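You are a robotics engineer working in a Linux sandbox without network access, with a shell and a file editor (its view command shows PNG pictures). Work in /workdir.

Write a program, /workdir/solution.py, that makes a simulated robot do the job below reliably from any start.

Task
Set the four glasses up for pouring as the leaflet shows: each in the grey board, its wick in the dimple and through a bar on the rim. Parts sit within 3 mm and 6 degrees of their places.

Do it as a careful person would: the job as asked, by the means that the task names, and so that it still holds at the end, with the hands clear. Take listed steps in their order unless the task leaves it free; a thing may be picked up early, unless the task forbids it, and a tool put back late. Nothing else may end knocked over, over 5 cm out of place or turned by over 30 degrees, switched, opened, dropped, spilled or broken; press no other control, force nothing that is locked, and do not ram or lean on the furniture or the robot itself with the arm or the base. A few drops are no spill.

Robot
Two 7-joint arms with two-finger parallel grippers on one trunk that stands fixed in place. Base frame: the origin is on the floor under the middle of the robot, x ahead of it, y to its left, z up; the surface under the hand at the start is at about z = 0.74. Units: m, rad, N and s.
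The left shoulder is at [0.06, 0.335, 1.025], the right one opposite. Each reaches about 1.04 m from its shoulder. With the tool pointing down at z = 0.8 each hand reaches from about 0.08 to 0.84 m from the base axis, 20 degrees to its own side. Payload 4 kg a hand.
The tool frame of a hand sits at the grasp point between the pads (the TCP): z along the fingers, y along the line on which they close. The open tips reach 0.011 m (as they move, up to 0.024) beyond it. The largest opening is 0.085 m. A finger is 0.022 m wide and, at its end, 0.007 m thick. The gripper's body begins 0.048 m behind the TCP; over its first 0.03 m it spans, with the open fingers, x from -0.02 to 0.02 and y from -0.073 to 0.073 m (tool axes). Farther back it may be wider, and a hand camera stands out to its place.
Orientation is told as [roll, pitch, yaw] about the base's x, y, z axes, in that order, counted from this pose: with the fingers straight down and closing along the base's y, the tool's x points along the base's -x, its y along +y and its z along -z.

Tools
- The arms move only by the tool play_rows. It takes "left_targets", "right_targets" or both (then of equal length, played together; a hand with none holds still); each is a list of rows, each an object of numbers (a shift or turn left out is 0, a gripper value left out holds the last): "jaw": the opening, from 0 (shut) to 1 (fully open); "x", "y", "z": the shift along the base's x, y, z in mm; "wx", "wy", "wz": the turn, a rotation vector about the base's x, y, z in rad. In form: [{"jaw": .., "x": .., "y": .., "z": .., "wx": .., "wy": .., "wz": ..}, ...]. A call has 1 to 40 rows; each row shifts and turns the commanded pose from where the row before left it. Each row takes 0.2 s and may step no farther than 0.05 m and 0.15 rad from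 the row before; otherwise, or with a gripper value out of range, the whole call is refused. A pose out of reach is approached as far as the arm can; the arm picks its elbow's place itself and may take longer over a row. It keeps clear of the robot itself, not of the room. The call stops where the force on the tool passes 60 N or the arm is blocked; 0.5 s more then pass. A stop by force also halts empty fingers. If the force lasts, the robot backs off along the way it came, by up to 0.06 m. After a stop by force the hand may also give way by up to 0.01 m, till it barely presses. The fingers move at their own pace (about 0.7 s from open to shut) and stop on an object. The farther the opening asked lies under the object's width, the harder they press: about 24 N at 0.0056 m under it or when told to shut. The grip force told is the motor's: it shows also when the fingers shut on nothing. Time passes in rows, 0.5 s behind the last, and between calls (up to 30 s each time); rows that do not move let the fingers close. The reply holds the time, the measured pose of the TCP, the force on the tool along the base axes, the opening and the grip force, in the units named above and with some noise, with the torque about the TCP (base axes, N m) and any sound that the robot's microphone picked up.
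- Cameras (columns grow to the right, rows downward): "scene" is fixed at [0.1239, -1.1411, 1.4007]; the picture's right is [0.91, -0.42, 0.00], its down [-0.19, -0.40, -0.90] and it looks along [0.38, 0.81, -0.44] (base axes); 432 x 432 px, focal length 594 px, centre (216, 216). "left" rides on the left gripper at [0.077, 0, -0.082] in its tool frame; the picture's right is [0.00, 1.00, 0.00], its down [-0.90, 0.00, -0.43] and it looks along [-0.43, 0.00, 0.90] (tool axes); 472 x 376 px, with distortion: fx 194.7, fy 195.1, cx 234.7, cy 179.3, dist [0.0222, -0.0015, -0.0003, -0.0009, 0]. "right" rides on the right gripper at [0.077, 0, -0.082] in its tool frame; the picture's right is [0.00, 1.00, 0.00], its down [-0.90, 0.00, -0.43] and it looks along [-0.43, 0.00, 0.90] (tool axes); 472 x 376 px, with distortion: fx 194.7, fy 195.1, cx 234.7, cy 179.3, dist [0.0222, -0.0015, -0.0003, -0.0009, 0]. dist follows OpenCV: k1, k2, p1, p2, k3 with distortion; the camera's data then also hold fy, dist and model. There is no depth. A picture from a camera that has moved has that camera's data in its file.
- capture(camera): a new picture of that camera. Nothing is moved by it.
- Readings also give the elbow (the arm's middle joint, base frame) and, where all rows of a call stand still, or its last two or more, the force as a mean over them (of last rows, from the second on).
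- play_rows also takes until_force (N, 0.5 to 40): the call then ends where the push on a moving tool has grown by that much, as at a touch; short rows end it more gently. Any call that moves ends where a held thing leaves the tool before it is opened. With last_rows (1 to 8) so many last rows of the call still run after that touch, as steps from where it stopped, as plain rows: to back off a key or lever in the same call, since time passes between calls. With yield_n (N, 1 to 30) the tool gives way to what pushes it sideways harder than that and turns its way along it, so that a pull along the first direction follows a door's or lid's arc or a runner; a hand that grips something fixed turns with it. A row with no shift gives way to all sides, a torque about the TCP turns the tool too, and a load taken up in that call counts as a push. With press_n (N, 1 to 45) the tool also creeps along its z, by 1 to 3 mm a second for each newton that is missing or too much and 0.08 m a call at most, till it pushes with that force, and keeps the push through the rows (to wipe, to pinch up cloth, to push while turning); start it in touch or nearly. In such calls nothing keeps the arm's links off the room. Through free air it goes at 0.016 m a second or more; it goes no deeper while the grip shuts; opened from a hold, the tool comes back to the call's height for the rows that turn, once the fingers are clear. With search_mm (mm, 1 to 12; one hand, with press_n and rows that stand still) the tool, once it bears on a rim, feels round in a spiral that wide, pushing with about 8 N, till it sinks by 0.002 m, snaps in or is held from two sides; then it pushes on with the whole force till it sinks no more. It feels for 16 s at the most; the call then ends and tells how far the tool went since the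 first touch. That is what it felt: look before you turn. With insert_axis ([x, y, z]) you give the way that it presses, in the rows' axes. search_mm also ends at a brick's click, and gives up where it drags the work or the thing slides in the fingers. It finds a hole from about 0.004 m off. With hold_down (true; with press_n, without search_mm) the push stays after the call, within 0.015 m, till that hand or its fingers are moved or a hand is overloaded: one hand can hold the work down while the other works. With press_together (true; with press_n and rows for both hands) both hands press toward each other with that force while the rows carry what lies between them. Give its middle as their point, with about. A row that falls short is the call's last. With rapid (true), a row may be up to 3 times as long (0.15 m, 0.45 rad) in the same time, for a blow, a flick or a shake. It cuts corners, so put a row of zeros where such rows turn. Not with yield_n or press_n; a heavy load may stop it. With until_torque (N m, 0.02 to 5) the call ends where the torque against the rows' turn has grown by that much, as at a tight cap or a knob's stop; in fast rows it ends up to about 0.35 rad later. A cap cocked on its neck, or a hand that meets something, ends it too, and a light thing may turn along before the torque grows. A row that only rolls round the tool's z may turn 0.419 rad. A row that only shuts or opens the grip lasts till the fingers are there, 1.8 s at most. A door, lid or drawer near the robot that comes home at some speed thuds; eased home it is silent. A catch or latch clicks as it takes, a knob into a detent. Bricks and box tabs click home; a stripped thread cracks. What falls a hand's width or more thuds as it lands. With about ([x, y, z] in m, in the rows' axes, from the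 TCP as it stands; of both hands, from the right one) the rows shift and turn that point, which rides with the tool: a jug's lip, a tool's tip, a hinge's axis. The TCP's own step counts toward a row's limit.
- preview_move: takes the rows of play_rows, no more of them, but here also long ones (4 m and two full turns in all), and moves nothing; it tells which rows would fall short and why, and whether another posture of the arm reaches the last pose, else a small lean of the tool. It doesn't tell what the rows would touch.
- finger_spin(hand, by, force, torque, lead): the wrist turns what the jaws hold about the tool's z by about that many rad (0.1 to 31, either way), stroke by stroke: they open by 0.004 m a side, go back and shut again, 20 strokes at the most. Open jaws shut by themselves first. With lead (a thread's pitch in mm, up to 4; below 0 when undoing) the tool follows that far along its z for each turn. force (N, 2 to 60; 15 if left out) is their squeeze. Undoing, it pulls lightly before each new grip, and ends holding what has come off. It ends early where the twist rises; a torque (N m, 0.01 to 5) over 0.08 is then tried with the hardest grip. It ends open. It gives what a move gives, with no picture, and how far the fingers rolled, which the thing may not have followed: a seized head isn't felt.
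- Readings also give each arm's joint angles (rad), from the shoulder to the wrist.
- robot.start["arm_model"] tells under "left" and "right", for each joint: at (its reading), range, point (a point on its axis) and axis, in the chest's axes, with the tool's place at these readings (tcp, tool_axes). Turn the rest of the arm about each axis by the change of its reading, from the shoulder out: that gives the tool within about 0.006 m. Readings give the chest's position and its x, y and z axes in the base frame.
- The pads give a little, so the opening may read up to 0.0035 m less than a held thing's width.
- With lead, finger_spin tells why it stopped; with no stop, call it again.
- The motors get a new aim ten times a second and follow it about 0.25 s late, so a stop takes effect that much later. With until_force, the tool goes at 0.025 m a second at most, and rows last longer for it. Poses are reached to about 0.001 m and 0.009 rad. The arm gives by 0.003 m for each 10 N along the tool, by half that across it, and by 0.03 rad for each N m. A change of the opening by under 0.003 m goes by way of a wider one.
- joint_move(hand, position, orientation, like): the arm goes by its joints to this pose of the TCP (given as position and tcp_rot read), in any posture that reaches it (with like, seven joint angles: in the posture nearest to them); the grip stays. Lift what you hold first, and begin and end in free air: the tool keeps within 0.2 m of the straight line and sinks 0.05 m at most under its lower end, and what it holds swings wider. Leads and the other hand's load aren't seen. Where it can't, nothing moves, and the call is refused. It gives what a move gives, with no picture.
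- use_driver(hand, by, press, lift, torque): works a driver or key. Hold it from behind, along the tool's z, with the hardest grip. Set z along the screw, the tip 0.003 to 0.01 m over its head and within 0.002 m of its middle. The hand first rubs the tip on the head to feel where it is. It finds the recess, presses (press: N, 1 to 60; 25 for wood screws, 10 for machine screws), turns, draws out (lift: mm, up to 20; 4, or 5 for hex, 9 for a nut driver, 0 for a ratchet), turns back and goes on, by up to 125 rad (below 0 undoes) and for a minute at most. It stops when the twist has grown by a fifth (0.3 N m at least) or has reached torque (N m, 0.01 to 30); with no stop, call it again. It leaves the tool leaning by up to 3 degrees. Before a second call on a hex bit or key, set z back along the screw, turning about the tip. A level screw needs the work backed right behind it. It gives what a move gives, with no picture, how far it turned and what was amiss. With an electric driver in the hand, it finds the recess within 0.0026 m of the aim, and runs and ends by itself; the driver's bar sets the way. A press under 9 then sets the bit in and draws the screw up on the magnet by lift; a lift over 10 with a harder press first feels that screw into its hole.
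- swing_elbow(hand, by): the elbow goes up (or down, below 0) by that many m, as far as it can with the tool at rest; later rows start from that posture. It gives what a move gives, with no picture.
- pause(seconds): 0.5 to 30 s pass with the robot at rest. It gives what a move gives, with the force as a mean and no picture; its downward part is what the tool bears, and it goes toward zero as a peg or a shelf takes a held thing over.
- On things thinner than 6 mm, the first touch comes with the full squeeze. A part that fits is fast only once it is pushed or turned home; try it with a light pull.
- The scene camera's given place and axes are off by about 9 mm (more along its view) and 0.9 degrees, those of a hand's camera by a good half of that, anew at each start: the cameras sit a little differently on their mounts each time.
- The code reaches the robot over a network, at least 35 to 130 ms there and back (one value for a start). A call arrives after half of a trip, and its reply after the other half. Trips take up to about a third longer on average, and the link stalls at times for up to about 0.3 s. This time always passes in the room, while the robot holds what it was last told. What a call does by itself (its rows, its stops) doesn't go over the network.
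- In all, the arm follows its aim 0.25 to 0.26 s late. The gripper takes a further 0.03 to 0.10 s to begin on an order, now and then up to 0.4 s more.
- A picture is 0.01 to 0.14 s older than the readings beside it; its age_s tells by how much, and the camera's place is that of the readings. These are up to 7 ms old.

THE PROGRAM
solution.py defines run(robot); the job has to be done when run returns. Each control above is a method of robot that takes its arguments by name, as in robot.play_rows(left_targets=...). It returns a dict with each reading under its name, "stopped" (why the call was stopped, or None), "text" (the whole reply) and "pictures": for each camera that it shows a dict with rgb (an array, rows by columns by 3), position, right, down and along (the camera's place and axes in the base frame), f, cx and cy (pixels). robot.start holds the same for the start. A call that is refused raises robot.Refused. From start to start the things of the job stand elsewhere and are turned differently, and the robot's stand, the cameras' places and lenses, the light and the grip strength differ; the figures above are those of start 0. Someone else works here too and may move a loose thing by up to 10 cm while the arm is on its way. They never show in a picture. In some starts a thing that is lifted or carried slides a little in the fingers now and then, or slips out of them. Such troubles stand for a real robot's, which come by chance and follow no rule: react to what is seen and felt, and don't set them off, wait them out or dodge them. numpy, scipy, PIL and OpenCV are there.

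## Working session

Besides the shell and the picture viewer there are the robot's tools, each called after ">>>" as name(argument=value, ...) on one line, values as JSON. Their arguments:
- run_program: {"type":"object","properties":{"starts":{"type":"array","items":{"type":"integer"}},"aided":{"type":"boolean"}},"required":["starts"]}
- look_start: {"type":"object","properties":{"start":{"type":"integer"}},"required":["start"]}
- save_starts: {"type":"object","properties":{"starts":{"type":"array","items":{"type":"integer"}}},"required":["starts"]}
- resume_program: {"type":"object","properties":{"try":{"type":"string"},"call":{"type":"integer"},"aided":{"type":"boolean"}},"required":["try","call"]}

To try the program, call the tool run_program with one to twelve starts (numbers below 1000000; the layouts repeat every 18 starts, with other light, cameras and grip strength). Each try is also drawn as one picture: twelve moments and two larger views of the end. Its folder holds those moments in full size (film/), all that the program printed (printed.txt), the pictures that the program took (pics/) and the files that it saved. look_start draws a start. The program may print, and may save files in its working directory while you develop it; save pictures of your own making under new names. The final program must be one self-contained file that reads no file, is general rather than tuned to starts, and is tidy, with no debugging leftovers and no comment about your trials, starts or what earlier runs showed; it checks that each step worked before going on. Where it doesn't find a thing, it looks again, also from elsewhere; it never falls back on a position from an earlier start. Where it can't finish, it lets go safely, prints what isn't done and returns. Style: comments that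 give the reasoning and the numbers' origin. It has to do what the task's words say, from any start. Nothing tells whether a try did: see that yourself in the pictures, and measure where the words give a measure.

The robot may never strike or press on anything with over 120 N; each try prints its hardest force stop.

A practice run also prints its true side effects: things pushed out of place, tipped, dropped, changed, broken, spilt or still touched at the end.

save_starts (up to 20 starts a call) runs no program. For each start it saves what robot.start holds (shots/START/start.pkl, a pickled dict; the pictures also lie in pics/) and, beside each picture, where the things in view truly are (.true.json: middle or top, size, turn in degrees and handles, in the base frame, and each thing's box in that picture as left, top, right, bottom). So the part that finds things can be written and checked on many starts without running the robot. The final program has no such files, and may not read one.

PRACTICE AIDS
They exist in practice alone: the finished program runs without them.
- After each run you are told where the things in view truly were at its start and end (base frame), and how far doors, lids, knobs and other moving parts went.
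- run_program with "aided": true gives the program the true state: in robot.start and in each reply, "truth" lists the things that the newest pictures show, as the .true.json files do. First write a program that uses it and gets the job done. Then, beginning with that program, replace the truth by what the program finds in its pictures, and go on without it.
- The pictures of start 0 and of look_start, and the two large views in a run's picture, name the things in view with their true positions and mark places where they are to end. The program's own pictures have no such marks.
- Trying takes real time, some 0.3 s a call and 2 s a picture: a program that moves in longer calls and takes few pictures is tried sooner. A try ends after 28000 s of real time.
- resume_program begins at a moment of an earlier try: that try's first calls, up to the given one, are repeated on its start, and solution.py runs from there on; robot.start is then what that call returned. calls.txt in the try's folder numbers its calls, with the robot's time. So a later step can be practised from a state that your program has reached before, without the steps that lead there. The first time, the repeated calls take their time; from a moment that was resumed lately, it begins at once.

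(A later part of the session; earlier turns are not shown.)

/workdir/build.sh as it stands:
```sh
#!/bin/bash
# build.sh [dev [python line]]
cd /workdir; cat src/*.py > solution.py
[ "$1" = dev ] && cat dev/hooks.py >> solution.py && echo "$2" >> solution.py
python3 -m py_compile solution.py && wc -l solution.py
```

```bash
cd /workdir && grep -v "read_slot\| pic \|find_upright" runs/037_start302/log.txt | sed -n 20,140p | cut -c1-210
```

```text
   #47 play_ n=19 t=827.8 [ 547.2 -251.4  884.4] [ 0.1 25.  -0. ] gap=85.1 F=[-0.5, -0.6, -0.4] J=[-0.3  0.5 -0.8  2.   1.2  0.5 -1.3]  cmd [  -0.6 -241.     0.1] 
   #50 play_ n=7 t=831.2 [ 546.  -330.8  885.6] [ 0.2 24.9 -0. ] gap=85.1 F=[-0.4, 0.0, 1.1] J=[-0.6  0.6 -0.9  2.1  1.1  0.5 -1. ]  cmd [ -0.6 -79.4   0.9] 
   #53 play_ n=19 t=836.8 [546.3 -89.4 886. ] [ 0.  24.9 -0. ] gap=85.1 F=[0.2, -0.8, 0.1] J=[ 0.1  0.7 -0.8  1.8  1.1  0.8 -1.5]  cmd [  0.7 240.4  -0.6] 
   #56 play_ n=7 t=840.1 [ 546.5 -170.4  885.2] [ 0.  25.   0.1] gap=85.1 F=[-0.7, 0.9, 0.7] J=[-0.1  0.6 -0.8  2.   1.2  0.6 -1.4]  cmd [  0.3 -81.1  -1.2] 
   #59 play_ n=19 t=845.6 [ 546.4 -409.4  885.2] [ 0.  24.9  0.2] gap=85.1 F=[0.0, 0.5, -0.2] J=[-0.9  0.6 -0.9  2.   1.1  0.5 -0.8]  cmd [   0.1 -240.3    0.1] 
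N hunches bar 16 [ 629.6 -212.   816. ]
   #62 play_ n=15 t=853.9 [ 485.1 -212.2  887.7] [-0.1 25.4 -0.3] gap=85.1 F=[0.6, -0.6, -0.9] J=[-0.2  0.4 -0.8  2.2  1.2  0.5 -1.5]  cmd [-61.9 197.5   2.7] 
   #65 play_ n=13 t=858.3 [575.6 -91.7 888. ] [-0.  24.9  0.1] gap=85.1 F=[-0.4, 0.5, 0.6] J=[ 0.1  0.7 -0.8  1.7  1.1  0.8 -1.4]  cmd [ 89.8 120.4   0.1] 
   #68 play_ n=13 t=862.9 [ 684.  -213.5  887.7] [-0.1 24.9  0.2] gap=85.1 F=[1.0, 0.6, -0.6] J=[-0.2  0.8 -0.8  1.5  1.1  0.8 -1. ]  cmd [ 109.1 -119.9    0. ] 
   #71 play_ n=13 t=867.3 [ 574.  -330.5  888.6] [-0.  25.   0.1] gap=85.1 F=[-0.1, 0.3, 1.0] J=[-0.6  0.6 -0.9  2.   1.1  0.5 -1. ]  cmd [-109.3 -118.8    0.1] 
N hunches bar 16 [ 630.7 -213.1  816. ]
N stray bar [ 628.9 -212.   811.8] tilt 7->7 z [ 0. -1. 10.] q=0.69 err [ 0.9 -0.   0.8] ttilt 0
N plan bar [ 628.9 -211.1  804.3] [-89.8   8.1  -0.3] 0.068
   #74 play_ n=19 t=876.0 [ 628.9 -210.   889.7] [-89.7   8.2  -0.7] gap=85.1 F=[0.4, -0.2, -1.7] J=[ 0.   0.9 -0.5  1.1  0.5  1.3 -2.1]  cmd [ 54.8 121.2   2. ] 
N refind bar [ 628.9 -210.9  804.3] tilt 7 d=0.3 q=0.67 err [0.9 0.2 0.8] ttilt 0 dyaw -0.0
   #77 play_ n=1 t=878.0 [ 629.2 -209.1  889.8] [-90.4   8.4  -0.3] gap=85.1 F=[-0.7, 0.2, 0.4] J=[ 0.   0.9 -0.5  1.1  0.5  1.3 -2.2]  cmd [0.3 1.2 0. ] 
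   #78 play_ n=2 t=880.8 [ 628.4 -208.7  831.9] [-89.9   8.1  -0.1] gap=85.1 F=[0.4, 1.1, -0.5] J=[ 0.   0.9 -0.5  1.2  0.6  1.2 -2.2]  cmd [ -0.2  -0.  -57.4] 
N refind bar [ 628.4 -211.4  804.3] tilt 7 d=0.7 q=0.68 err [ 0.4 -0.3  0.8] ttilt 0 dyaw 0.2
   #81 play_ n=3 t=883.2 [ 629.6 -209.6  829.8] [-89.9   8.1  -0. ] gap=85.1 F=[0.2, -0.4, -0.2] J=[ 0.   0.9 -0.5  1.2  0.6  1.2 -2.2]  cmd [-0.2 -0.7 -2. ] 
   #82 play_ n=3 t=884.4 [ 627.9 -209.4  830. ] [-89.9   8.1  -0. ] gap=85.1 F=[-0.5, -1.3, -0.3] J=[ 0.   0.9 -0.5  1.2  0.6  1.2 -2.2]  cmd [-0.5 -0.   0.3] 
   #83 play_ n=3 t=886.3 [ 628.1 -209.7  831.5] [-89.9   8.1  -0. ] gap=85.1 F=[-0.3, -0.4, 0.2] J=[ 0.   0.9 -0.5  1.2  0.6  1.2 -2.2]  cmd [ 0.3 -0.1  0.2] 
   #84 play_ n=3 t=888.2 [ 628.6 -209.1  830. ] [-89.9   8.1  -0. ] gap=85.1 F=[0.4, -0.1, 0.0] J=[ 0.   0.9 -0.5  1.2  0.6  1.2 -2.2]  cmd [ 0.2  0.  -0.6] 
   #85 play_ n=1 t=889.9 [ 629.  -209.6  830.1] [-89.9   7.8  -0.4] gap=67.8 F=[0.4, 0.2, 0.3] J=[ 0.   0.9 -0.5  1.2  0.6  1.2 -2.2]  cmd [0 0 0] 
   #86 play_ n=4 t=891.4 [ 628.5 -209.2  855.6] [-89.9   7.8  -0.4] gap=67.8 F=[1.1, 0.5, -0.2] J=[ 0.   0.9 -0.5  1.2  0.6  1.2 -2.2]  cmd [ 0.  0. 25.] HELD bar [-0.4 -0.1  0.7] tilt 0
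N put bar [ 516. -360.  740.] tilt 0 [-0. 15. -0.]
   #87 play_ n=25 t=897.1 [ 512.1 -360.5  800. ] [ 0.1 15.1  0.2] gap=67.8 F=[-0.3, -0.2, -0.3] J=[-0.6  0.7 -0.7  2.1  1.2  0.5 -1. ]  cmd [-117.5 -150.8  -55.4] HELD bar [-0.1  0.4  0.8] tilt 7
   #88 play_ n=31 t=901.6 [ 511.3 -359.6  766.5] [-0.  15.2  0.1] gap=67.8 F=[-0.3, -0.4, 0.4] J=[-0.5  0.8 -0.6  2.1  1.4  0.4 -1.2] stopped in row 20 (right hand): the force on the tool change cmd [  0.   0. 
   #89 play_ n=1 t=902.6 [ 511.3 -359.6  766.5] [-0.  15.2  0.1] gap=75.9 F=[0.3, 0.4, 0.5] J=[-0.5  0.8 -0.6  2.1  1.4  0.4 -1.2]  cmd [0 0 0] HELD bar [-0.4 -0.4 -1.7] tilt 0
   #90 play_ n=2 t=903.7 [ 511.5 -359.2  822. ] [-0.  15.2  0.1] gap=75.9 F=[0.4, 0.2, 0.0] J=[-0.6  0.7 -0.8  2.1  1.1  0.5 -0.9]  cmd [ 0.  0. 55.] 
N plan bar [ 516. -360.  740.] [-0. 15. -0.] 0.068
   #91 play_ n=3 t=905.1 [ 517.1 -360.7  822.1] [-0.  15.2  0.1] gap=84.3 F=[-0.7, -0.2, 0.0] J=[-0.6  0.7 -0.8  2.   1.1  0.5 -0.9]  cmd [ 4.9 -0.8  0.6] 
N refind bar [ 517.7 -360.3  740. ] tilt 0 d=1.7 q=0.62 err [ 1.7 -0.3  0.5] ttilt 0 dyaw 0.2
   #94 play_ n=1 t=907.0 [ 517.9 -360.4  822.4] [ 0.  14.5 -0. ] gap=84.3 F=[-0.2, -0.1, 0.1] J=[-0.6  0.7 -0.8  2.   1.1  0.6 -0.9]  cmd [1.  0.3 0. ] 
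   #95 play_ n=2 t=909.9 [ 518.2 -359.8  763.6] [ 0.3 15.1  0.2] gap=84.3 F=[0.1, -0.4, -0.2] J=[-0.5  0.8 -0.6  2.1  1.3  0.4 -1.1]  cmd [  0.2   0.1 -57.8] 
N refind bar [ 517.7 -360.4  740. ] tilt 0 d=0.1 q=0.49 err [ 1.7 -0.4  0.5] ttilt 0 dyaw -0.3
   #98 play_ n=3 t=912.3 [ 518.1 -359.9  762.7] [ 0.4 15.1  0.2] gap=84.3 F=[-0.3, 0.9, 0.3] J=[-0.5  0.8 -0.6  2.1  1.3  0.4 -1.1]  cmd [-0.1 -0.2 -0.8] 
   #99 play_ n=1 t=913.9 [ 518.1 -359.9  762.7] [ 0.4 15.1  0.1] gap=68.0 F=[-0.9, 1.4, 0.2] J=[-0.5  0.8 -0.6  2.1  1.3  0.4 -1.1]  cmd [0 0 0] 
   #100 play_ n=4 t=915.3 [ 517.8 -360.3  788.4] [ 0.4 15.1  0.2] gap=68.0 F=[-0.4, 0.9, 0.2] J=[-0.6  0.7 -0.7  2.1  1.2  0.5 -1. ]  cmd [ 0.  0. 25.] HELD bar [-1.4  0.3 -0.2] tilt 0
   #101 play_ n=17 t=919.3 [ 616.7 -250.   886.4] [89.8 15.5 -0.2] gap=68.0 F=[-0.5, -0.2, 0.0] J=[-0.6  1.1 -1.4  1.3  0.9  1.3  0.9]  cmd [ 99.  109.6  99.3] HELD bar [ 0.3 -0.7 -0.2] tilt 0
N look_at_load bar [ 616.4 -252.2  863.3] tilt 0 d=1.6 q=0.49 err [ 0.3 -0.3 -0.2] ttilt 0 dyaw 0.7
N measure_glass frosted [ 629.6 -211.1  752. ] tilt 0 d=1.0 q=0.80 err [ 0.6 -0.1  0. ] ttilt 0
   #104 play_ n=3 t=921.7 [ 631.  -211.3  887.1] [89.7 15.1 -0.4] gap=68.0 F=[-0.4, 0.5, 0.1] J=[-0.5  1.2 -1.4  1.3  0.9  1.3  0.9]  cmd [14.4 40.   0. ] HELD bar [-0.1 -1.3  0.1] tilt 0
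   #105 play_ n=3 t=922.9 [ 631.2 -210.   886.9] [89.7 15.1 -0.5] gap=68.0 F=[0.2, -0.4, -0.5] J=[-0.5  1.2 -1.4  1.3  0.9  1.3  0.8]  cmd [-0.2  0.5 -0.4] HELD bar [-0.3 -1.6  0.3] tilt 0
   #106 play_ n=3 t=924.0 [ 631.2 -210.   887. ] [89.7 15.1 -0.5] gap=68.0 F=[-0.5, 0.1, 0.8] J=[-0.5  1.2 -1.4  1.3  0.9  1.3  0.8]  cmd [-0.3 -0.1 -0.3] HELD bar [-0.3 -1.6  0.2] tilt 0
   #107 play_ n=3 t=925.2 [ 630.6 -209.5  887. ] [89.7 15.1 -0.5] gap=68.0 F=[-1.2, 1.3, -0.1] J=[-0.5  1.2 -1.4  1.3  0.9  1.3  0.8]  cmd [-0.3 -0.1 -0.3] HELD bar [ 0.3 -1.1  0.2] tilt 0
   #108 play_ n=3 t=926.3 [ 629.8 -210.2  887. ] [89.7 15.1 -0.5] gap=68.0 F=[0.5, 0.5, 0.4] J=[-0.5  1.2 -1.4  1.3  0.9  1.3  0.8]  cmd [-0.  -0.4 -0.3] HELD bar [ 0.1 -1.4  0.2] tilt 0
   #109 play_ n=3 t=927.5 [ 629.9 -210.1  885.8] [89.7 15.2 -0.4] gap=68.0 F=[-0.5, 0.9, -0.2] J=[-0.5  1.2 -1.4  1.3  0.9  1.3  0.8]  cmd [ 0.4 -0.  -0.3] HELD bar [-0.  -1.5  0.4] tilt 0
   #110 play_ n=3 t=928.6 [ 630.9 -210.6  886.1] [89.7 15.1 -0.5] gap=68.0 F=[0.0, 1.0, -0.2] J=[-0.5  1.2 -1.4  1.3  0.9  1.3  0.8]  cmd [ 0.3 -0.1  0.3] HELD bar [-0.  -1.   0.1] tilt 0
   #111 play_ n=3 t=929.8 [ 630.6 -209.8  876.6] [89.7 15.1 -0.4] gap=68.0 F=[0.2, 0.7, 0.1] J=[-0.5  1.2 -1.3  1.3  0.9  1.3  0.8]  cmd [-0.4  0.3 -9.4] HELD bar [ 0.3 -1.8 -0.4] tilt 0
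   #112 play_ n=11 t=932.6 [ 630.2 -210.   836.3] [89.7 15.1 -0.4] gap=68.0 F=[-0.3, 0.0, -0.9] J=[-0.5  1.2 -1.3  1.3  1.   1.2  0.8]  cmd [ -0.   -0.5 -40.9] HELD bar [-0.3 -1.6 -0.1] tilt 0
   #113 play_ n=11 t=934.6 [ 630.3 -210.1  826.8] [89.7 15.1 -0.4] gap=68.0 F=[0.6, -1.0, 0.2] J=[-0.5  1.2 -1.3  1.3  1.   1.2  0.8] stopped in row 7 (right hand): the force on the tool changed cmd [  0.    0.
N touch_down bar 0.1
   #114 play_ n=3 t=935.8 [ 630.3 -209.9  827.7] [89.7 15.1 -0.4] gap=68.0 F=[-0.7, 0.1, 0.3] J=[-0.5  1.2 -1.3  1.3  1.   1.2  0.8]  cmd [ 0.1 -0.1  0.9] HELD bar [-0.4 -1.7  0.5] tilt 0
   #115 play_ n=3 t=936.9 [ 630.4 -209.9  827.8] [89.7 15.1 -0.5] gap=68.0 F=[-0.3, -0.3, 0.6] J=[-0.5  1.2 -1.3  1.3  1.   1.2  0.8]  cmd [ 0.1 -0.2  0.4] HELD bar [-0.5 -1.7  0.4] tilt 0
   #116 play_ n=1 t=937.9 [ 630.4 -209.9  827.8] [89.7 15.1 -0.5] gap=76.2 F=[0.0, -0.4, -0.2] J=[-0.5  1.2 -1.3  1.3  1.   1.2  0.8]  cmd [0 0 0] HELD bar [-0.5 -1.7 -1.6] tilt 0
   #117 play_ n=2 t=939.0 [ 630.3 -210.4  882.9] [89.7 15.1 -0.5] gap=76.2 F=[0.1, 0.1, 0.6] J=[-0.5  1.1 -1.3  1.3  0.9  1.3  0.9]  cmd [ 0.  0. 55.] 
   #118 play_ n=17 t=943.0 [ 547.2 -330.   884.9] [ 0.3 24.9  0.3] gap=76.2 F=[-0.1, -1.1, 0.1] J=[-0.6  0.5 -0.8  2.1  1.   0.4 -1. ]  cmd [ -83.6 -120.     2.2] 
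   #121 play_ n=17 t=948.1 [547.4 -90.1 884.3] [-0.2 25.2 -0.2] gap=76.2 F=[-0.6, -0.5, 0.6] J=[ 0.1  0.6 -0.7  1.8  1.1  0.7 -1.5]  cmd [ -0.5 239.6   0.1] 
   #124 play_ n=7 t=951.5 [ 546.7 -171.5  885.1] [-0.1 24.9  0.3] gap=76.2 F=[-1.0, -0.1, 0.3] J=[-0.1  0.6 -0.7  2.   1.1  0.6 -1.4]  cmd [ -0.7 -81.1   0.6] 
   #127 play_ n=17 t=956.6 [ 546.3 -409.2  885.2] [-0.2 24.9  0.3] gap=76.2 F=[-0.3, 0.2, 0.0] J=[-0.8  0.6 -0.9  2.   1.   0.4 -0.7]  cmd [  -0.2 -239.2    0.1] 
   #130 play_ n=7 t=959.9 [ 547.  -331.1  885.5] [ 0.4 25.3 -0.2] gap=76.2 F=[0.7, 0.0, -0.3] J=[-0.6  0.5 -0.8  2.1  1.1  0.4 -1. ]  cmd [ 0.4 78.8 -0.3] 
   #133 play_ n=19 t=965.5 [547.4 -89.9 885.7] [-0.1 24.8 -0.2] gap=76.2 F=[-0.2, 0.1, 0.5] J=[ 0.1  0.6 -0.7  1.8  1.1  0.7 -1.5]  cmd [ -0.3 240.8  -0.1] 
   #136 play_ n=7 t=968.9 [546.6  -9.3 884.2] [-0.1 24.8 -0.2] gap=76.2 F=[0.4, 0.4, 0.4] J=[ 0.3  0.7 -0.7  1.6  1.1  0.9 -1.5]  cmd [-0.7 79.7 -0.8] 
   #139 play_ n=19 t=974.4 [ 546.1 -251.5  885. ] [ 0.1 25.2  0.4] gap=76.2 F=[0.1, -0.4, -1.3] J=[-0.3  0.5 -0.7  2.   1.1  0.5 -1.2]  cmd [   0.  -240.6    0.5] 
   #142 play_ n=7 t=977.7 [ 546.3 -170.   886. ] [-0.1 25.1  0.3] gap=76.2 F=[0.3, -0.1, 1.1] J=[-0.1  0.6 -0.7  2.   1.1  0.6 -1.4]  cmd [ 0.7 80.9  0.5] 
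   #145 play_ n=17 t=982.9 [546.9  70.7 885.4] [-0.1 24.8 -0.2] gap=76.2 F=[0.4, -0.1, -0.4] J=[ 0.5  0.8 -0.7  1.4  1.   1.  -1.5]  cmd [  0.5 239.6  -0.1] 
   #148 play_ n=14 t=987.8 [ 460.3 -251.3 1029.7] [-0.1 24.9 -0. ] gap=76.2 F=[-1.2, 0.5, -0.3] J=[-0.7  0.  -1.   2.   0.2  0.7 -0.4]  cmd [ -86.9 -320.3  144.2] 
N PRINT All four glasses are set up.
cpu 19.133659677999997
```

View /workdir/runs/037_start302/film.png

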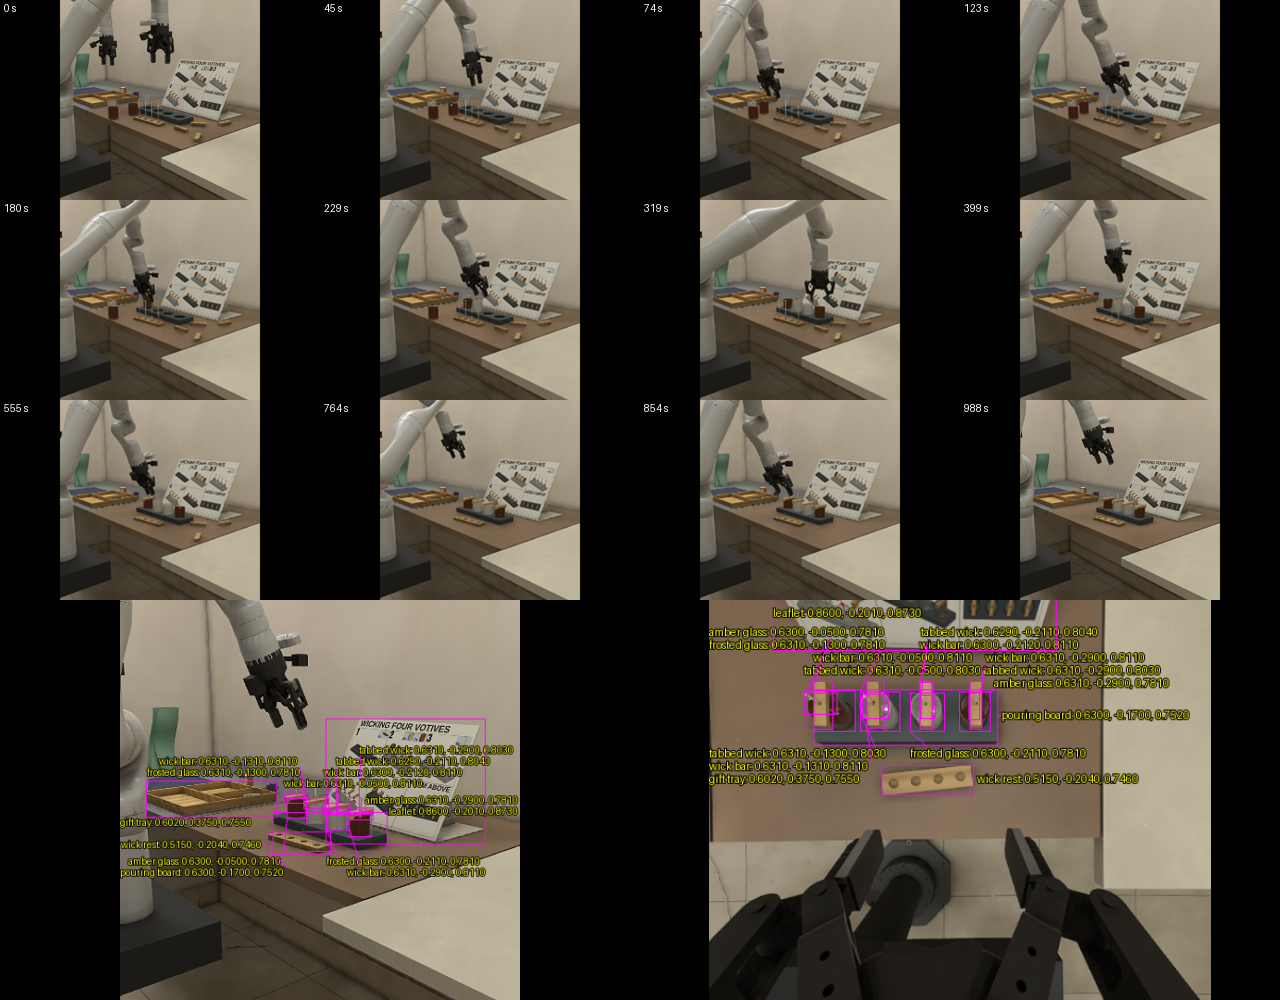

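```bash
cd /workdir && ./build.sh && diff solution.py old/final_036.py; cp solution.py old/final_038.py
```

```text
1597 solution.py
874,879c874,875
<         """Where its bar is to lie: on the rim and, as the leaflet shows it, across the board.
< 
<         The glass may stand 1 mm off its socket's middle. Halfway between the two, the bar is close to both.
<         """
<         middle = (slot.glass.pose.p + self.socket(slot).p) / 2
<         return Pose(middle + UP * (GLASS[2] - BAR_FEET), self.board.pose.R @ turn(UP * np.pi / 2))
---
>         """Where its bar is to lie: on the rim and, as the leaflet shows it, across the board."""
>         return Pose(slot.glass.pose(UP * (GLASS[2] - BAR_FEET)), self.board.pose.R @ turn(UP * np.pi / 2))
```

>>> run_program(starts=[405,406,407,408,409,410,411,412,413,414,415,416])

```text
start 405: the program ran to its end; ended at 754 s after 465 calls; force stops 0; side effects: none; picture: runs/038_start405/film.png
truly, at the start (base frame, m): amber glass middle [0.433, -0.258, 0.769], turned 89.0 degrees; tabbed wick middle [0.5, -0.234, 0.795], turned -88.0 degrees; wick bar middle [0.557, -0.443, 0.747], turned -65.0 degrees; frosted glass middle [0.51, 0.043, 0.769], turned -167.0 degrees; tabbed wick middle [0.501, -0.276, 0.795], turned -88.0 degrees; wick bar middle [0.759, -0.587, 0.747], turned 28.0 degrees; frosted glass middle [0.496, -0.1, 0.769], turned -117.0 degrees; tabbed wick middle [0.503, -0.318, 0.795], turned -88.0 degrees; wick bar middle [0.656, -0.529, 0.747], turned 163.0 degrees; amber glass middle [0.632, 0.061, 0.769], turned 122.0 degrees; tabbed wick middle [0.504, -0.36, 0.795], turned -88.0 degrees; wick bar middle [0.727, -0.319, 0.747], turned -89.0 degrees; wick rest middle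 [0.502, -0.297, 0.746], turned -88.0 degrees; pouring board middle [0.63, -0.22, 0.752], turned -90.0 degrees; gift tray middle [0.602, 0.325, 0.755], turned -90.0 degrees
truly, at the end (base frame, m): amber glass middle [0.631, -0.34, 0.781], turned 125.0 degrees; tabbed wick middle [0.63, -0.101, 0.803], turned -43.0 degrees; wick bar middle [0.629, -0.101, 0.811], turned 0.0 degrees; frosted glass middle [0.629, -0.261, 0.781], turned -122.0 degrees; tabbed wick middle [0.63, -0.181, 0.803], turned -43.0 degrees; wick bar middle [0.629, -0.262, 0.811], turned 0.0 degrees; frosted glass middle [0.63, -0.181, 0.781], turned -72.0 degrees; tabbed wick middle [0.629, -0.261, 0.803], turned -43.0 degrees; wick bar middle [0.63, -0.181, 0.811], turned -180.0 degrees; amber glass middle [0.63, -0.101, 0.781], turned 122.0 degrees; tabbed wick middle [0.631, -0.34, 0.804], turned -87.0 degrees; wick bar middle [0.63, -0.341, 0.811], turned 180.0 degrees; wick rest middle [0.502, -0.297, 0.746], turned -88.0 degrees; pouring board middle [0.63, -0.22, 0.752], turned -90.0 degrees; gift tray middle [0.602, 0.325, 0.755], turned -90.0 degrees
All four glasses are set up.

start 406: the program ran to its end; ended at 783 s after 492 calls; force stops 0; side effects: none; picture: runs/038_start406/film.png
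truly, at the start (base frame, m): amber glass middle [0.76, 0.107, 0.769], turned 132.0 degrees; tabbed wick middle [0.555, -0.139, 0.795], turned -82.0 degrees; wick bar middle [0.615, -0.342, 0.747], turned 64.0 degrees; frosted glass middle [0.628, 0.068, 0.769], turned 30.0 degrees; tabbed wick middle [0.561, -0.181, 0.795], turned -82.0 degrees; wick bar middle [0.687, -0.431, 0.747], turned 2.0 degrees; frosted glass middle [0.62, -0.022, 0.769], turned 116.0 degrees; tabbed wick middle [0.567, -0.222, 0.795], turned -82.0 degrees; wick bar middle [0.712, -0.511, 0.747], turned -118.0 degrees; amber glass middle [0.614, 0.151, 0.769], turned 94.0 degrees; tabbed wick middle [0.573, -0.264, 0.795], turned -82.0 degrees; wick bar middle [0.833, -0.37, 0.747], turned 64.0 degrees; wick rest middle [0.564, -0.202, 0.746], turned -82.0 degrees; pouring board middle [0.73, -0.17, 0.752], turned -90.0 degrees; gift tray middle [0.702, 0.375, 0.755], turned -90.0 degrees
truly, at the end (base frame, m): amber glass middle [0.73, -0.291, 0.781], turned 162.0 degrees; tabbed wick middle [0.731, -0.05, 0.804], turned -39.0 degrees; wick bar middle [0.73, -0.05, 0.811], turned 0.0 degrees; frosted glass middle [0.729, -0.21, 0.781], turned 75.0 degrees; tabbed wick middle [0.73, -0.13, 0.803], turned -38.0 degrees; wick bar middle [0.729, -0.13, 0.811], turned 0.0 degrees; frosted glass middle [0.729, -0.13, 0.781], turned 132.0 degrees; tabbed wick middle [0.729, -0.21, 0.804], turned -38.0 degrees; wick bar middle [0.729, -0.209, 0.811], turned 180.0 degrees; amber glass middle [0.731, -0.05, 0.781], turned 34.0 degrees; tabbed wick middle [0.73, -0.29, 0.804], turned -80.0 degrees; wick bar middle [0.729, -0.289, 0.811], turned 180.0 degrees; wick rest middle [0.564, -0.202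, 0.746], turned -82.0 degrees; pouring board middle [0.73, -0.17, 0.752], turned -90.0 degrees
Setback: stopped in row 12 (right hand): the held thing left the tool; the commanded pose is now the measured one
All four glasses are set up.

start 407: the program ran to its end; ended at 985 s after 637 calls; force stops 0; side effects: none; picture: runs/038_start407/film.png
truly, at the start (base frame, m): amber glass middle [0.694, 0.051, 0.769], turned 147.0 degrees; tabbed wick middle [0.555, -0.215, 0.795], turned -87.0 degrees; wick bar middle [0.811, -0.286, 0.747], turned 78.0 degrees; frosted glass middle [0.596, -0.1, 0.769], turned 21.0 degrees; tabbed wick middle [0.557, -0.257, 0.795], turned -87.0 degrees; wick bar middle [0.762, -0.478, 0.747], turned 116.0 degrees; frosted glass middle [0.604, 0.021, 0.769], turned -36.0 degrees; tabbed wick middle [0.559, -0.299, 0.795], turned -87.0 degrees; wick bar middle [0.688, -0.502, 0.747], turned 22.0 degrees; amber glass middle [0.801, 0.057, 0.769], turned -44.0 degrees; tabbed wick middle [0.562, -0.341, 0.795], turned -87.0 degrees; wick bar middle [0.557, -0.542, 0.747], turned -2.0 degrees; gift tray middle [0.702, 0.325, 0.755], turned -90.0 degrees; wick rest middle [0.558, -0.278, 0.746], turned -87.0 degrees; pouring board middle [0.73, -0.22, 0.752], turned -90.0 degrees
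truly, at the end (base frame, m): amber glass middle [0.731, -0.1, 0.781], turned 151.0 degrees; tabbed wick middle [0.731, -0.101, 0.803], turned -42.0 degrees; wick bar middle [0.73, -0.34, 0.811], turned 180.0 degrees; frosted glass middle [0.73, -0.181, 0.781], turned 66.0 degrees; tabbed wick middle [0.73, -0.181, 0.803], turned -41.0 degrees; wick bar middle [0.73, -0.18, 0.811], turned 180.0 degrees; frosted glass middle [0.73, -0.261, 0.781], turned 9.0 degrees; tabbed wick middle [0.73, -0.262, 0.803], turned -42.0 degrees; wick bar middle [0.73, -0.101, 0.811], turned 0.0 degrees; amber glass middle [0.731, -0.34, 0.781], turned -15.0 degrees; tabbed wick middle [0.731, -0.34, 0.803], turned -85.0 degrees; wick bar middle [0.729, -0.261, 0.811], turned 0.0 degrees; wick rest middle [0.558, -0.278, 0.746], turned -87.0 degrees; pouring board middle [0.73, -0.22, 0.752], turned -90.0 degrees
Setback: stopped in row 14 (right hand): the held thing left the tool; the commanded pose is now the measured one
Setback: the bar met something on its way down
All four glasses are set up.

start 408: the program ran to its end; ended at 673 s after 425 calls; force stops 0; side effects: none; picture: runs/038_start408/film.png
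truly, at the start (base frame, m): amber glass middle [0.514, 0.096, 0.769], turned -79.0 degrees; tabbed wick middle [0.571, -0.103, 0.795], turned -91.0 degrees; wick bar middle [0.528, -0.405, 0.747], turned 50.0 degrees; frosted glass middle [0.526, 0.017, 0.769], turned 141.0 degrees; tabbed wick middle [0.57, -0.145, 0.795], turned -91.0 degrees; wick bar middle [0.616, -0.392, 0.747], turned 134.0 degrees; frosted glass middle [0.681, 0.197, 0.769], turned -111.0 degrees; tabbed wick middle [0.569, -0.187, 0.795], turned -91.0 degrees; wick bar middle [0.778, -0.183, 0.747], turned 116.0 degrees; amber glass middle [0.713, 0.107, 0.769], turned -61.0 degrees; tabbed wick middle [0.569, -0.229, 0.795], turned -91.0 degrees; wick bar middle [0.778, -0.311, 0.747], turned -101.0 degrees; wick rest middle [0.57, -0.166, 0.746], turned -91.0 degrees; gift tray middle [0.652, 0.425, 0.755], turned -90.0 degrees; pouring board middle [0.68, -0.12, 0.752], turned -90.0 degrees; purple wax rose middle [0.87, 0.38, 0.759], turned -90.0 degrees
truly, at the end (base frame, m): amber glass middle [0.681, -0.24, 0.781], turned -33.0 degrees; tabbed wick middle [0.681, 0.0, 0.803], turned -32.0 degrees; wick bar middle [0.679, -0.16, 0.811], turned 0.0 degrees; frosted glass middle [0.681, -0.08, 0.781], turned -129.0 degrees; tabbed wick middle [0.681, -0.08, 0.803], turned -46.0 degrees; wick bar middle [0.68, -0.08, 0.811], turned -180.0 degrees; frosted glass middle [0.68, -0.161, 0.781], turned -82.0 degrees; tabbed wick middle [0.68, -0.161, 0.804], turned -46.0 degrees; wick bar middle [0.681, -0.239, 0.811], turned 0.0 degrees; amber glass middle [0.68, 0.0, 0.781], turned -76.0 degrees; tabbed wick middle [0.681, -0.24, 0.803], turned -92.0 degrees; wick bar middle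 [0.68, 0.0, 0.811], turned 180.0 degrees; wick rest middle [0.57, -0.166, 0.746], turned -91.0 degrees; pouring board middle [0.68, -0.12, 0.752], turned -90.0 degrees; gift tray middle [0.652, 0.425, 0.755], turned -90.0 degrees
All four glasses are set up.

start 409: the program ran to its end; ended at 714 s after 466 calls; force stops 0; side effects: none; picture: runs/038_start409/film.png
truly, at the start (base frame, m): amber glass middle [0.787, 0.08, 0.769], turned 84.0 degrees; tabbed wick middle [0.495, -0.151, 0.795], turned -76.0 degrees; wick bar middle [0.743, -0.43, 0.747], turned 101.0 degrees; frosted glass middle [0.458, -0.043, 0.769], turned 87.0 degrees; tabbed wick middle [0.505, -0.192, 0.795], turned -76.0 degrees; wick bar middle [0.489, -0.412, 0.747], turned 137.0 degrees; frosted glass middle [0.653, 0.092, 0.769], turned 84.0 degrees; tabbed wick middle [0.515, -0.233, 0.795], turned -76.0 degrees; wick bar middle [0.477, -0.527, 0.747], turned -98.0 degrees; amber glass middle [0.552, 0.087, 0.769], turned 161.0 degrees; tabbed wick middle [0.525, -0.274, 0.795], turned -76.0 degrees; wick bar middle [0.581, -0.403, 0.747], turned -113.0 degrees; wick rest middle [0.51, -0.213, 0.746], turned -76.0 degrees; gift tray middle [0.602, 0.375, 0.755], turned -90.0 degrees; pouring board middle [0.63, -0.17, 0.752], turned -90.0 degrees
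truly, at the end (base frame, m): amber glass middle [0.63, -0.291, 0.781], turned 113.0 degrees; tabbed wick middle [0.631, -0.05, 0.803], turned -47.0 degrees; wick bar middle [0.63, -0.21, 0.811], turned -180.0 degrees; frosted glass middle [0.629, -0.13, 0.781], turned 131.0 degrees; tabbed wick middle [0.63, -0.13, 0.803], turned -46.0 degrees; wick bar middle [0.629, -0.13, 0.811], turned -180.0 degrees; frosted glass middle [0.629, -0.211, 0.781], turned 129.0 degrees; tabbed wick middle [0.629, -0.211, 0.804], turned -47.0 degrees; wick bar middle [0.629, -0.29, 0.811], turned 180.0 degrees; amber glass middle [0.63, -0.05, 0.781], turned 161.0 degrees; tabbed wick middle [0.63, -0.291, 0.804], turned -77.0 degrees; wick bar middle [0.63, -0.05, 0.811], turned 180.0 degrees; wick rest middle [0.511, -0.213, 0.746], turned -77.0 degrees; pouring board middle [0.63, -0.17, 0.752], turned -90.0 degrees; gift tray middle [0.602, 0.375, 0.755], turned -90.0 degrees
All four glasses are set up.

start 410: the program ran to its end; ended at 714 s after 452 calls; force stops 0; side effects: none; picture: runs/038_start410/film.png
truly, at the start (base frame, m): amber glass middle [0.425, -0.038, 0.769], turned 141.0 degrees; tabbed wick middle [0.509, -0.141, 0.795], turned -84.0 degrees; wick bar middle [0.54, -0.391, 0.747], turned -90.0 degrees; frosted glass middle [0.734, 0.095, 0.769], turned 178.0 degrees; tabbed wick middle [0.513, -0.183, 0.795], turned -84.0 degrees; wick bar middle [0.516, -0.508, 0.747], turned 34.0 degrees; frosted glass middle [0.484, 0.073, 0.769], turned -155.0 degrees; tabbed wick middle [0.517, -0.225, 0.795], turned -84.0 degrees; wick bar middle [0.647, -0.392, 0.747], turned 126.0 degrees; amber glass middle [0.537, -0.044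, 0.769], turned 80.0 degrees; tabbed wick middle [0.521, -0.266, 0.795], turned -84.0 degrees; wick bar middle [0.747, -0.458, 0.747], turned -8.0 degrees; wick rest middle [0.515, -0.204, 0.746], turned -84.0 degrees; pouring board middle [0.63, -0.17, 0.752], turned -90.0 degrees; gift tray middle [0.602, 0.375, 0.755], turned -90.0 degrees
truly, at the end (base frame, m): amber glass middle [0.631, -0.29, 0.781], turned -174.0 degrees; tabbed wick middle [0.631, -0.05, 0.803], turned -44.0 degrees; wick bar middle [0.631, -0.051, 0.811], turned -180.0 degrees; frosted glass middle [0.63, -0.21, 0.781], turned -136.0 degrees; tabbed wick middle [0.63, -0.13, 0.803], turned -41.0 degrees; wick bar middle [0.63, -0.211, 0.811], turned 0.0 degrees; frosted glass middle [0.63, -0.131, 0.781], turned -111.0 degrees; tabbed wick middle [0.63, -0.211, 0.803], turned -41.0 degrees; wick bar middle [0.63, -0.131, 0.811], turned 0.0 degrees; amber glass middle [0.631, -0.05, 0.781], turned 80.0 degrees; tabbed wick middle [0.631, -0.29, 0.803], turned -83.0 degrees; wick bar middle [0.631, -0.29, 0.811], turned 0.0 degrees; wick rest middle [0.515, -0.204, 0.746], turned -84.0 degrees; pouring board middle [0.63, -0.17, 0.752], turned -90.0 degrees; gift tray middle [0.602, 0.375, 0.755], turned -90.0 degrees; leaflet middle [0.86, -0.201, 0.873], turned -91.0 degrees
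All four glasses are set up.

start 411: the program ran to its end; ended at 794 s after 469 calls; force stops 0; side effects: none; picture: runs/038_start411/film.png
truly, at the start (base frame, m): amber glass middle [0.442, 0.044, 0.769], turned 59.0 degrees; tabbed wick middle [0.47, -0.084, 0.795], turned -98.0 degrees; wick bar middle [0.424, -0.314, 0.747], turned -134.0 degrees; frosted glass middle [0.683, -0.028, 0.769], turned 75.0 degrees; tabbed wick middle [0.465, -0.126, 0.795], turned -98.0 degrees; wick bar middle [0.523, -0.41, 0.747], turned 3.0 degrees; frosted glass middle [0.771, 0.093, 0.769], turned -33.0 degrees; tabbed wick middle [0.459, -0.167, 0.795], turned -98.0 degrees; wick bar middle [0.627, -0.328, 0.747], turned -24.0 degrees; amber glass middle [0.653, 0.166, 0.769], turned 152.0 degrees; tabbed wick middle [0.453, -0.209, 0.795], turned -98.0 degrees; wick bar middle [0.539, -0.482, 0.747], turned -105.0 degrees; gift tray middle [0.552, 0.425, 0.755], turned -90.0 degrees; wick rest middle [0.462, -0.147, 0.746], turned -98.0 degrees; pouring board middle [0.58, -0.12, 0.752], turned -90.0 degrees; purple wax rose middle [0.77, 0.38, 0.759], turned -90.0 degrees
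truly, at the end (base frame, m): amber glass middle [0.581, 0.0, 0.781], turned 58.0 degrees; tabbed wick middle [0.581, 0.0, 0.804], turned -160.0 degrees; wick bar middle [0.58, 0.0, 0.811], turned 180.0 degrees; frosted glass middle [0.58, -0.081, 0.781], turned 120.0 degrees; tabbed wick middle [0.579, -0.081, 0.803], turned -40.0 degrees; wick bar middle [0.579, -0.16, 0.811], turned 0.0 degrees; frosted glass middle [0.58, -0.16, 0.781], turned 26.0 degrees; wick bar middle [0.581, -0.241, 0.811], turned 180.0 degrees; amber glass middle [0.581, -0.24, 0.781], turned -177.0 degrees; tabbed wick middle [0.58, -0.161, 0.803], turned -141.0 degrees; wick bar middle [0.579, -0.081, 0.811], turned -180.0 degrees; wick rest middle [0.462, -0.147, 0.746], turned -98.0 degrees; pouring board middle [0.58, -0.12, 0.752], turned -90.0 degrees; gift tray middle [0.552, 0.425, 0.755], turned -90.0 degrees; leaflet middle [0.858, -0.184, 0.873], turned -82.0 degrees
Setback: the frosted glass is not where it was
All four glasses are set up.

start 412: the program ran to its end; ended at 695 s after 440 calls; force stops 0; side effects: none; picture: runs/038_start412/film.png
truly, at the start (base frame, m): amber glass middle [0.605, 0.104, 0.769], turned -148.0 degrees; tabbed wick middle [0.573, -0.223, 0.795], turned -110.0 degrees; wick bar middle [0.779, -0.239, 0.747], turned 49.0 degrees; frosted glass middle [0.538, -0.026, 0.769], turned -41.0 degrees; tabbed wick middle [0.559, -0.263, 0.795], turned -110.0 degrees; wick bar middle [0.749, -0.411, 0.747], turned 169.0 degrees; frosted glass middle [0.699, 0.08, 0.769], turned -174.0 degrees; tabbed wick middle [0.544, -0.302, 0.795], turned -110.0 degrees; wick bar middle [0.841, -0.491, 0.747], turned 11.0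 degrees; amber glass middle [0.781, -0.043, 0.769], turned 170.0 degrees; tabbed wick middle [0.53, -0.342, 0.795], turned -110.0 degrees; wick bar middle [0.598, -0.479, 0.747], turned 171.0 degrees; wick rest middle [0.551, -0.282, 0.746], turned -110.0 degrees; gift tray middle [0.652, 0.375, 0.755], turned -90.0 degrees; pouring board middle [0.68, -0.17, 0.752], turned -90.0 degrees
truly, at the end (base frame, m): amber glass middle [0.68, -0.291, 0.781], turned -104.0 degrees; tabbed wick middle [0.68, -0.05, 0.804], turned -167.0 degrees; wick bar middle [0.68, -0.292, 0.811], turned 0.0 degrees; frosted glass middle [0.68, -0.13, 0.781], turned 5.0 degrees; tabbed wick middle [0.679, -0.13, 0.803], turned -169.0 degrees; wick bar middle [0.679, -0.051, 0.811], turned 180.0 degrees; frosted glass middle [0.68, -0.21, 0.781], turned -129.0 degrees; tabbed wick middle [0.68, -0.211, 0.804], turned -169.0 degrees; wick bar middle [0.68, -0.212, 0.811], turned 0.0 degrees; amber glass middle [0.68, -0.05, 0.781], turned 170.0 degrees; tabbed wick middle [0.681, -0.291, 0.804], turned -110.0 degrees; wick bar middle [0.679, -0.131, 0.811], turned 180.0 degrees; wick rest middle [0.551, -0.282, 0.746], turned -110.0 degrees; pouring board middle [0.68, -0.17, 0.752], turned -90.0 degrees
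All four glasses are set up.

start 413: the program ran to its end; ended at 722 s after 471 calls; force stops 0; side effects: none; picture: runs/038_start413/film.png
truly, at the start (base frame, m): amber glass middle [0.498, 0.053, 0.769], turned 132.0 degrees; tabbed wick middle [0.554, -0.184, 0.795], turned -98.0 degrees; wick bar middle [0.659, -0.521, 0.747], turned -120.0 degrees; frosted glass middle [0.535, -0.07, 0.769], turned -109.0 degrees; tabbed wick middle [0.548, -0.225, 0.795], turned -98.0 degrees; wick bar middle [0.548, -0.522, 0.747], turned -11.0 degrees; frosted glass middle [0.595, 0.034, 0.769], turned 129.0 degrees; tabbed wick middle [0.542, -0.267, 0.795], turned -98.0 degrees; wick bar middle [0.517, -0.416, 0.747], turned 150.0 degrees; amber glass middle [0.741, 0.033, 0.769], turned 76.0 degrees; tabbed wick middle [0.536, -0.308, 0.795], turned -98.0 degrees; wick bar middle [0.777, -0.21, 0.747], turned -118.0 degrees; wick rest middle [0.545, -0.246, 0.746], turned -98.0 degrees; pouring board middle [0.68, -0.22, 0.752], turned -90.0 degrees; gift tray middle [0.652, 0.325, 0.755], turned -90.0 degrees
truly, at the end (base frame, m): amber glass middle [0.68, -0.34, 0.781], turned 176.0 degrees; tabbed wick middle [0.681, -0.1, 0.803], turned -160.0 degrees; wick bar middle [0.679, -0.261, 0.811], turned 180.0 degrees; frosted glass middle [0.68, -0.18, 0.781], turned -62.0 degrees; tabbed wick middle [0.68, -0.179, 0.803], turned -45.0 degrees; wick bar middle [0.68, -0.18, 0.811], turned 0.0 degrees; frosted glass middle [0.679, -0.261, 0.781], turned 175.0 degrees; tabbed wick middle [0.68, -0.341, 0.803], turned -100.0 degrees; wick bar middle [0.68, -0.1, 0.811], turned 180.0 degrees; amber glass middle [0.681, -0.1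, 0.781], turned 77.0 degrees; tabbed wick middle [0.68, -0.261, 0.803], turned -141.0 degrees; wick bar middle [0.68, -0.341, 0.811], turned -180.0 degrees; wick rest middle [0.545, -0.246, 0.746], turned -98.0 degrees; pouring board middle [0.68, -0.22, 0.752], turned -90.0 degrees
All four glasses are set up.

start 414: the program ran to its end; ended at 793 s after 506 calls; force stops 0; side effects: none; picture: runs/038_start414/film.png
truly, at the start (base frame, m): amber glass middle [0.575, 0.211, 0.769], turned -14.0 degrees; tabbed wick middle [0.577, -0.096, 0.795], turned -77.0 degrees; wick bar middle [0.615, -0.353, 0.747], turned -116.0 degrees; frosted glass middle [0.595, -0.002, 0.769], turned 153.0 degrees; tabbed wick middle [0.587, -0.137, 0.795], turned -77.0 degrees; wick bar middle [0.525, -0.341, 0.747], turned 103.0 degrees; frosted glass middle [0.696, 0.104, 0.769], turned -132.0 degrees; tabbed wick middle [0.596, -0.178, 0.795], turned -77.0 degrees; wick bar middle [0.596, -0.444, 0.747], turned 122.0 degrees; amber glass middle [0.842, -0.06, 0.769], turned 80.0 degrees; tabbed wick middle [0.605, -0.219, 0.795], turned -77.0 degrees; wick bar middle [0.853, -0.334, 0.747], turned 94.0 degrees; wick rest middle [0.591, -0.157, 0.746], turned -77.0 degrees; pouring board middle [0.73, -0.12, 0.752], turned -90.0 degrees; gift tray middle [0.702, 0.425, 0.755], turned -90.0 degrees
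truly, at the end (base frame, m): amber glass middle [0.731, -0.24, 0.781], turned 27.0 degrees; tabbed wick middle [0.731, 0.001, 0.803], turned -52.0 degrees; wick bar middle [0.731, 0.001, 0.811], turned -180.0 degrees; frosted glass middle [0.73, -0.08, 0.781], turned -161.0 degrees; tabbed wick middle [0.73, -0.081, 0.804], turned -32.0 degrees; wick bar middle [0.73, -0.16, 0.811], turned -180.0 degrees; frosted glass middle [0.73, -0.16, 0.781], turned -86.0 degrees; tabbed wick middle [0.73, -0.16, 0.803], turned -33.0 degrees; wick bar middle [0.73, -0.24, 0.811], turned 180.0 degrees; amber glass middle [0.731, 0.001, 0.781], turned 94.0 degrees; tabbed wick middle [0.731, -0.24, 0.804], turned -75.0 degrees; wick bar middle [0.731, -0.082, 0.811], turned -180.0 degrees; wick rest middle [0.592, -0.157, 0.746], turned -77.0 degrees; pouring board middle [0.73, -0.12, 0.752], turned -90.0 degrees
Setback: the amber glass is not where it was
All four glasses are set up.

start 415: the program ran to its end; ended at 1089 s after 684 calls; force stops 0; side effects: none; picture: runs/038_start415/film.png
truly, at the start (base frame, m): amber glass middle [0.532, -0.015, 0.769], turned -136.0 degrees; tabbed wick middle [0.505, -0.181, 0.795], turned -83.0 degrees; wick bar middle [0.499, -0.38, 0.747], turned -163.0 degrees; frosted glass middle [0.487, 0.091, 0.769], turned -91.0 degrees; tabbed wick middle [0.51, -0.223, 0.795], turned -83.0 degrees; wick bar middle [0.542, -0.47, 0.747], turned 53.0 degrees; frosted glass middle [0.502, -0.105, 0.769], turned 3.0 degrees; tabbed wick middle [0.515, -0.265, 0.795], turned -83.0 degrees; wick bar middle [0.446, -0.3, 0.747], turned 90.0 degrees; amber glass middle [0.624, 0.004, 0.769], turned 149.0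 degrees; tabbed wick middle [0.52, -0.307, 0.795], turned -83.0 degrees; wick bar middle [0.44, -0.484, 0.747], turned 40.0 degrees; wick rest middle [0.512, -0.244, 0.746], turned -83.0 degrees; pouring board middle [0.63, -0.22, 0.752], turned -90.0 degrees; gift tray middle [0.602, 0.325, 0.755], turned -90.0 degrees
truly, at the end (base frame, m): amber glass middle [0.63, -0.341, 0.781], turned -91.0 degrees; tabbed wick middle [0.631, -0.1, 0.804], turned -40.0 degrees; wick bar middle [0.63, -0.099, 0.811], turned -180.0 degrees; frosted glass middle [0.63, -0.261, 0.781], turned -51.0 degrees; tabbed wick middle [0.63, -0.181, 0.804], turned -41.0 degrees; wick bar middle [0.63, -0.261, 0.811], turned 0.0 degrees; frosted glass middle [0.63, -0.181, 0.781], turned -13.0 degrees; tabbed wick middle [0.631, -0.261, 0.803], turned -40.0 degrees; wick bar middle [0.629, -0.18, 0.811], turned 180.0 degrees; amber glass middle [0.631, -0.1, 0.781], turned 149.0 degrees; tabbed wick middle [0.631, -0.342, 0.803], turned -81.0 degrees; wick bar middle [0.474, -0.388, 0.749], turned 27.0 degrees; wick rest middle [0.512, -0.244, 0.746], turned -83.0 degrees; pouring board middle [0.63, -0.22, 0.752], turned -90.0 degrees; gift tray middle [0.602, 0.325, 0.755], turned -90.0 degrees
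Setback: stopped in row 13 (right hand): the held thing left the tool; the commanded pose is now the measured one
Setback: no bar shows within reach
Setback: no bar shows within reach
Setback: no bar shows within reach
Setback: no bar shows within reach
Setback: no bar shows within reach
Not done: socket 4 from the left lacks its bar

start 416: the program ran to its end; ended at 814 s after 522 calls; force stops 0; side effects: none; picture: runs/038_start416/film.png
truly, at the start (base frame, m): amber glass middle [0.728, -0.107, 0.769], turned -159.0 degrees; tabbed wick middle [0.457, -0.123, 0.795], turned -70.0 degrees; wick bar middle [0.629, -0.546, 0.747], turned -143.0 degrees; frosted glass middle [0.624, 0.078, 0.769], turned -116.0 degrees; tabbed wick middle [0.472, -0.162, 0.795], turned -70.0 degrees; wick bar middle [0.72, -0.487, 0.747], turned -131.0 degrees; frosted glass middle [0.467, -0.027, 0.769], turned 116.0 degrees; tabbed wick middle [0.486, -0.201, 0.795], turned -70.0 degrees; wick bar middle [0.53, -0.336, 0.747], turned -110.0 degrees; amber glass middle [0.526, 0.067, 0.769], turned -76.0 degrees; tabbed wick middle [0.501, -0.241, 0.795], turned -70.0 degrees; wick bar middle [0.601, -0.471, 0.747], turned 159.0 degrees; gift tray middle [0.602, 0.325, 0.755], turned -90.0 degrees; wick rest middle [0.479, -0.182, 0.746], turned -70.0 degrees; pouring board middle [0.63, -0.22, 0.752], turned -90.0 degrees; purple wax rose middle [0.82, 0.28, 0.759], turned -90.0 degrees
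truly, at the end (base frame, m): amber glass middle [0.631, -0.1, 0.781], turned -159.0 degrees; tabbed wick middle [0.631, -0.101, 0.803], turned -40.0 degrees; wick bar middle [0.63, -0.341, 0.811], turned 180.0 degrees; frosted glass middle [0.631, -0.261, 0.781], turned -71.0 degrees; tabbed wick middle [0.63, -0.341, 0.803], turned -45.0 degrees; wick bar middle [0.632, -0.261, 0.811], turned -180.0 degrees; frosted glass middle [0.629, -0.18, 0.781], turned 161.0 degrees; tabbed wick middle [0.629, -0.18, 0.803], turned -40.0 degrees; wick bar middle [0.63, -0.1, 0.811], turned 180.0 degrees; amber glass middle [0.63, -0.341, 0.781], turned -31.0 degrees; tabbed wick middle [0.631, -0.26, 0.803], turned -70.0 degrees; wick bar middle [0.629, -0.181, 0.811], turned 180.0 degrees; wick rest middle [0.479, -0.182, 0.746], turned -70.0 degrees; pouring board middle [0.63, -0.22, 0.752], turned -90.0 degrees; gift tray middle [0.602, 0.325, 0.755], turned -90.0 degrees
Setback: the wick has slid in the fingers
All four glasses are set up.
```

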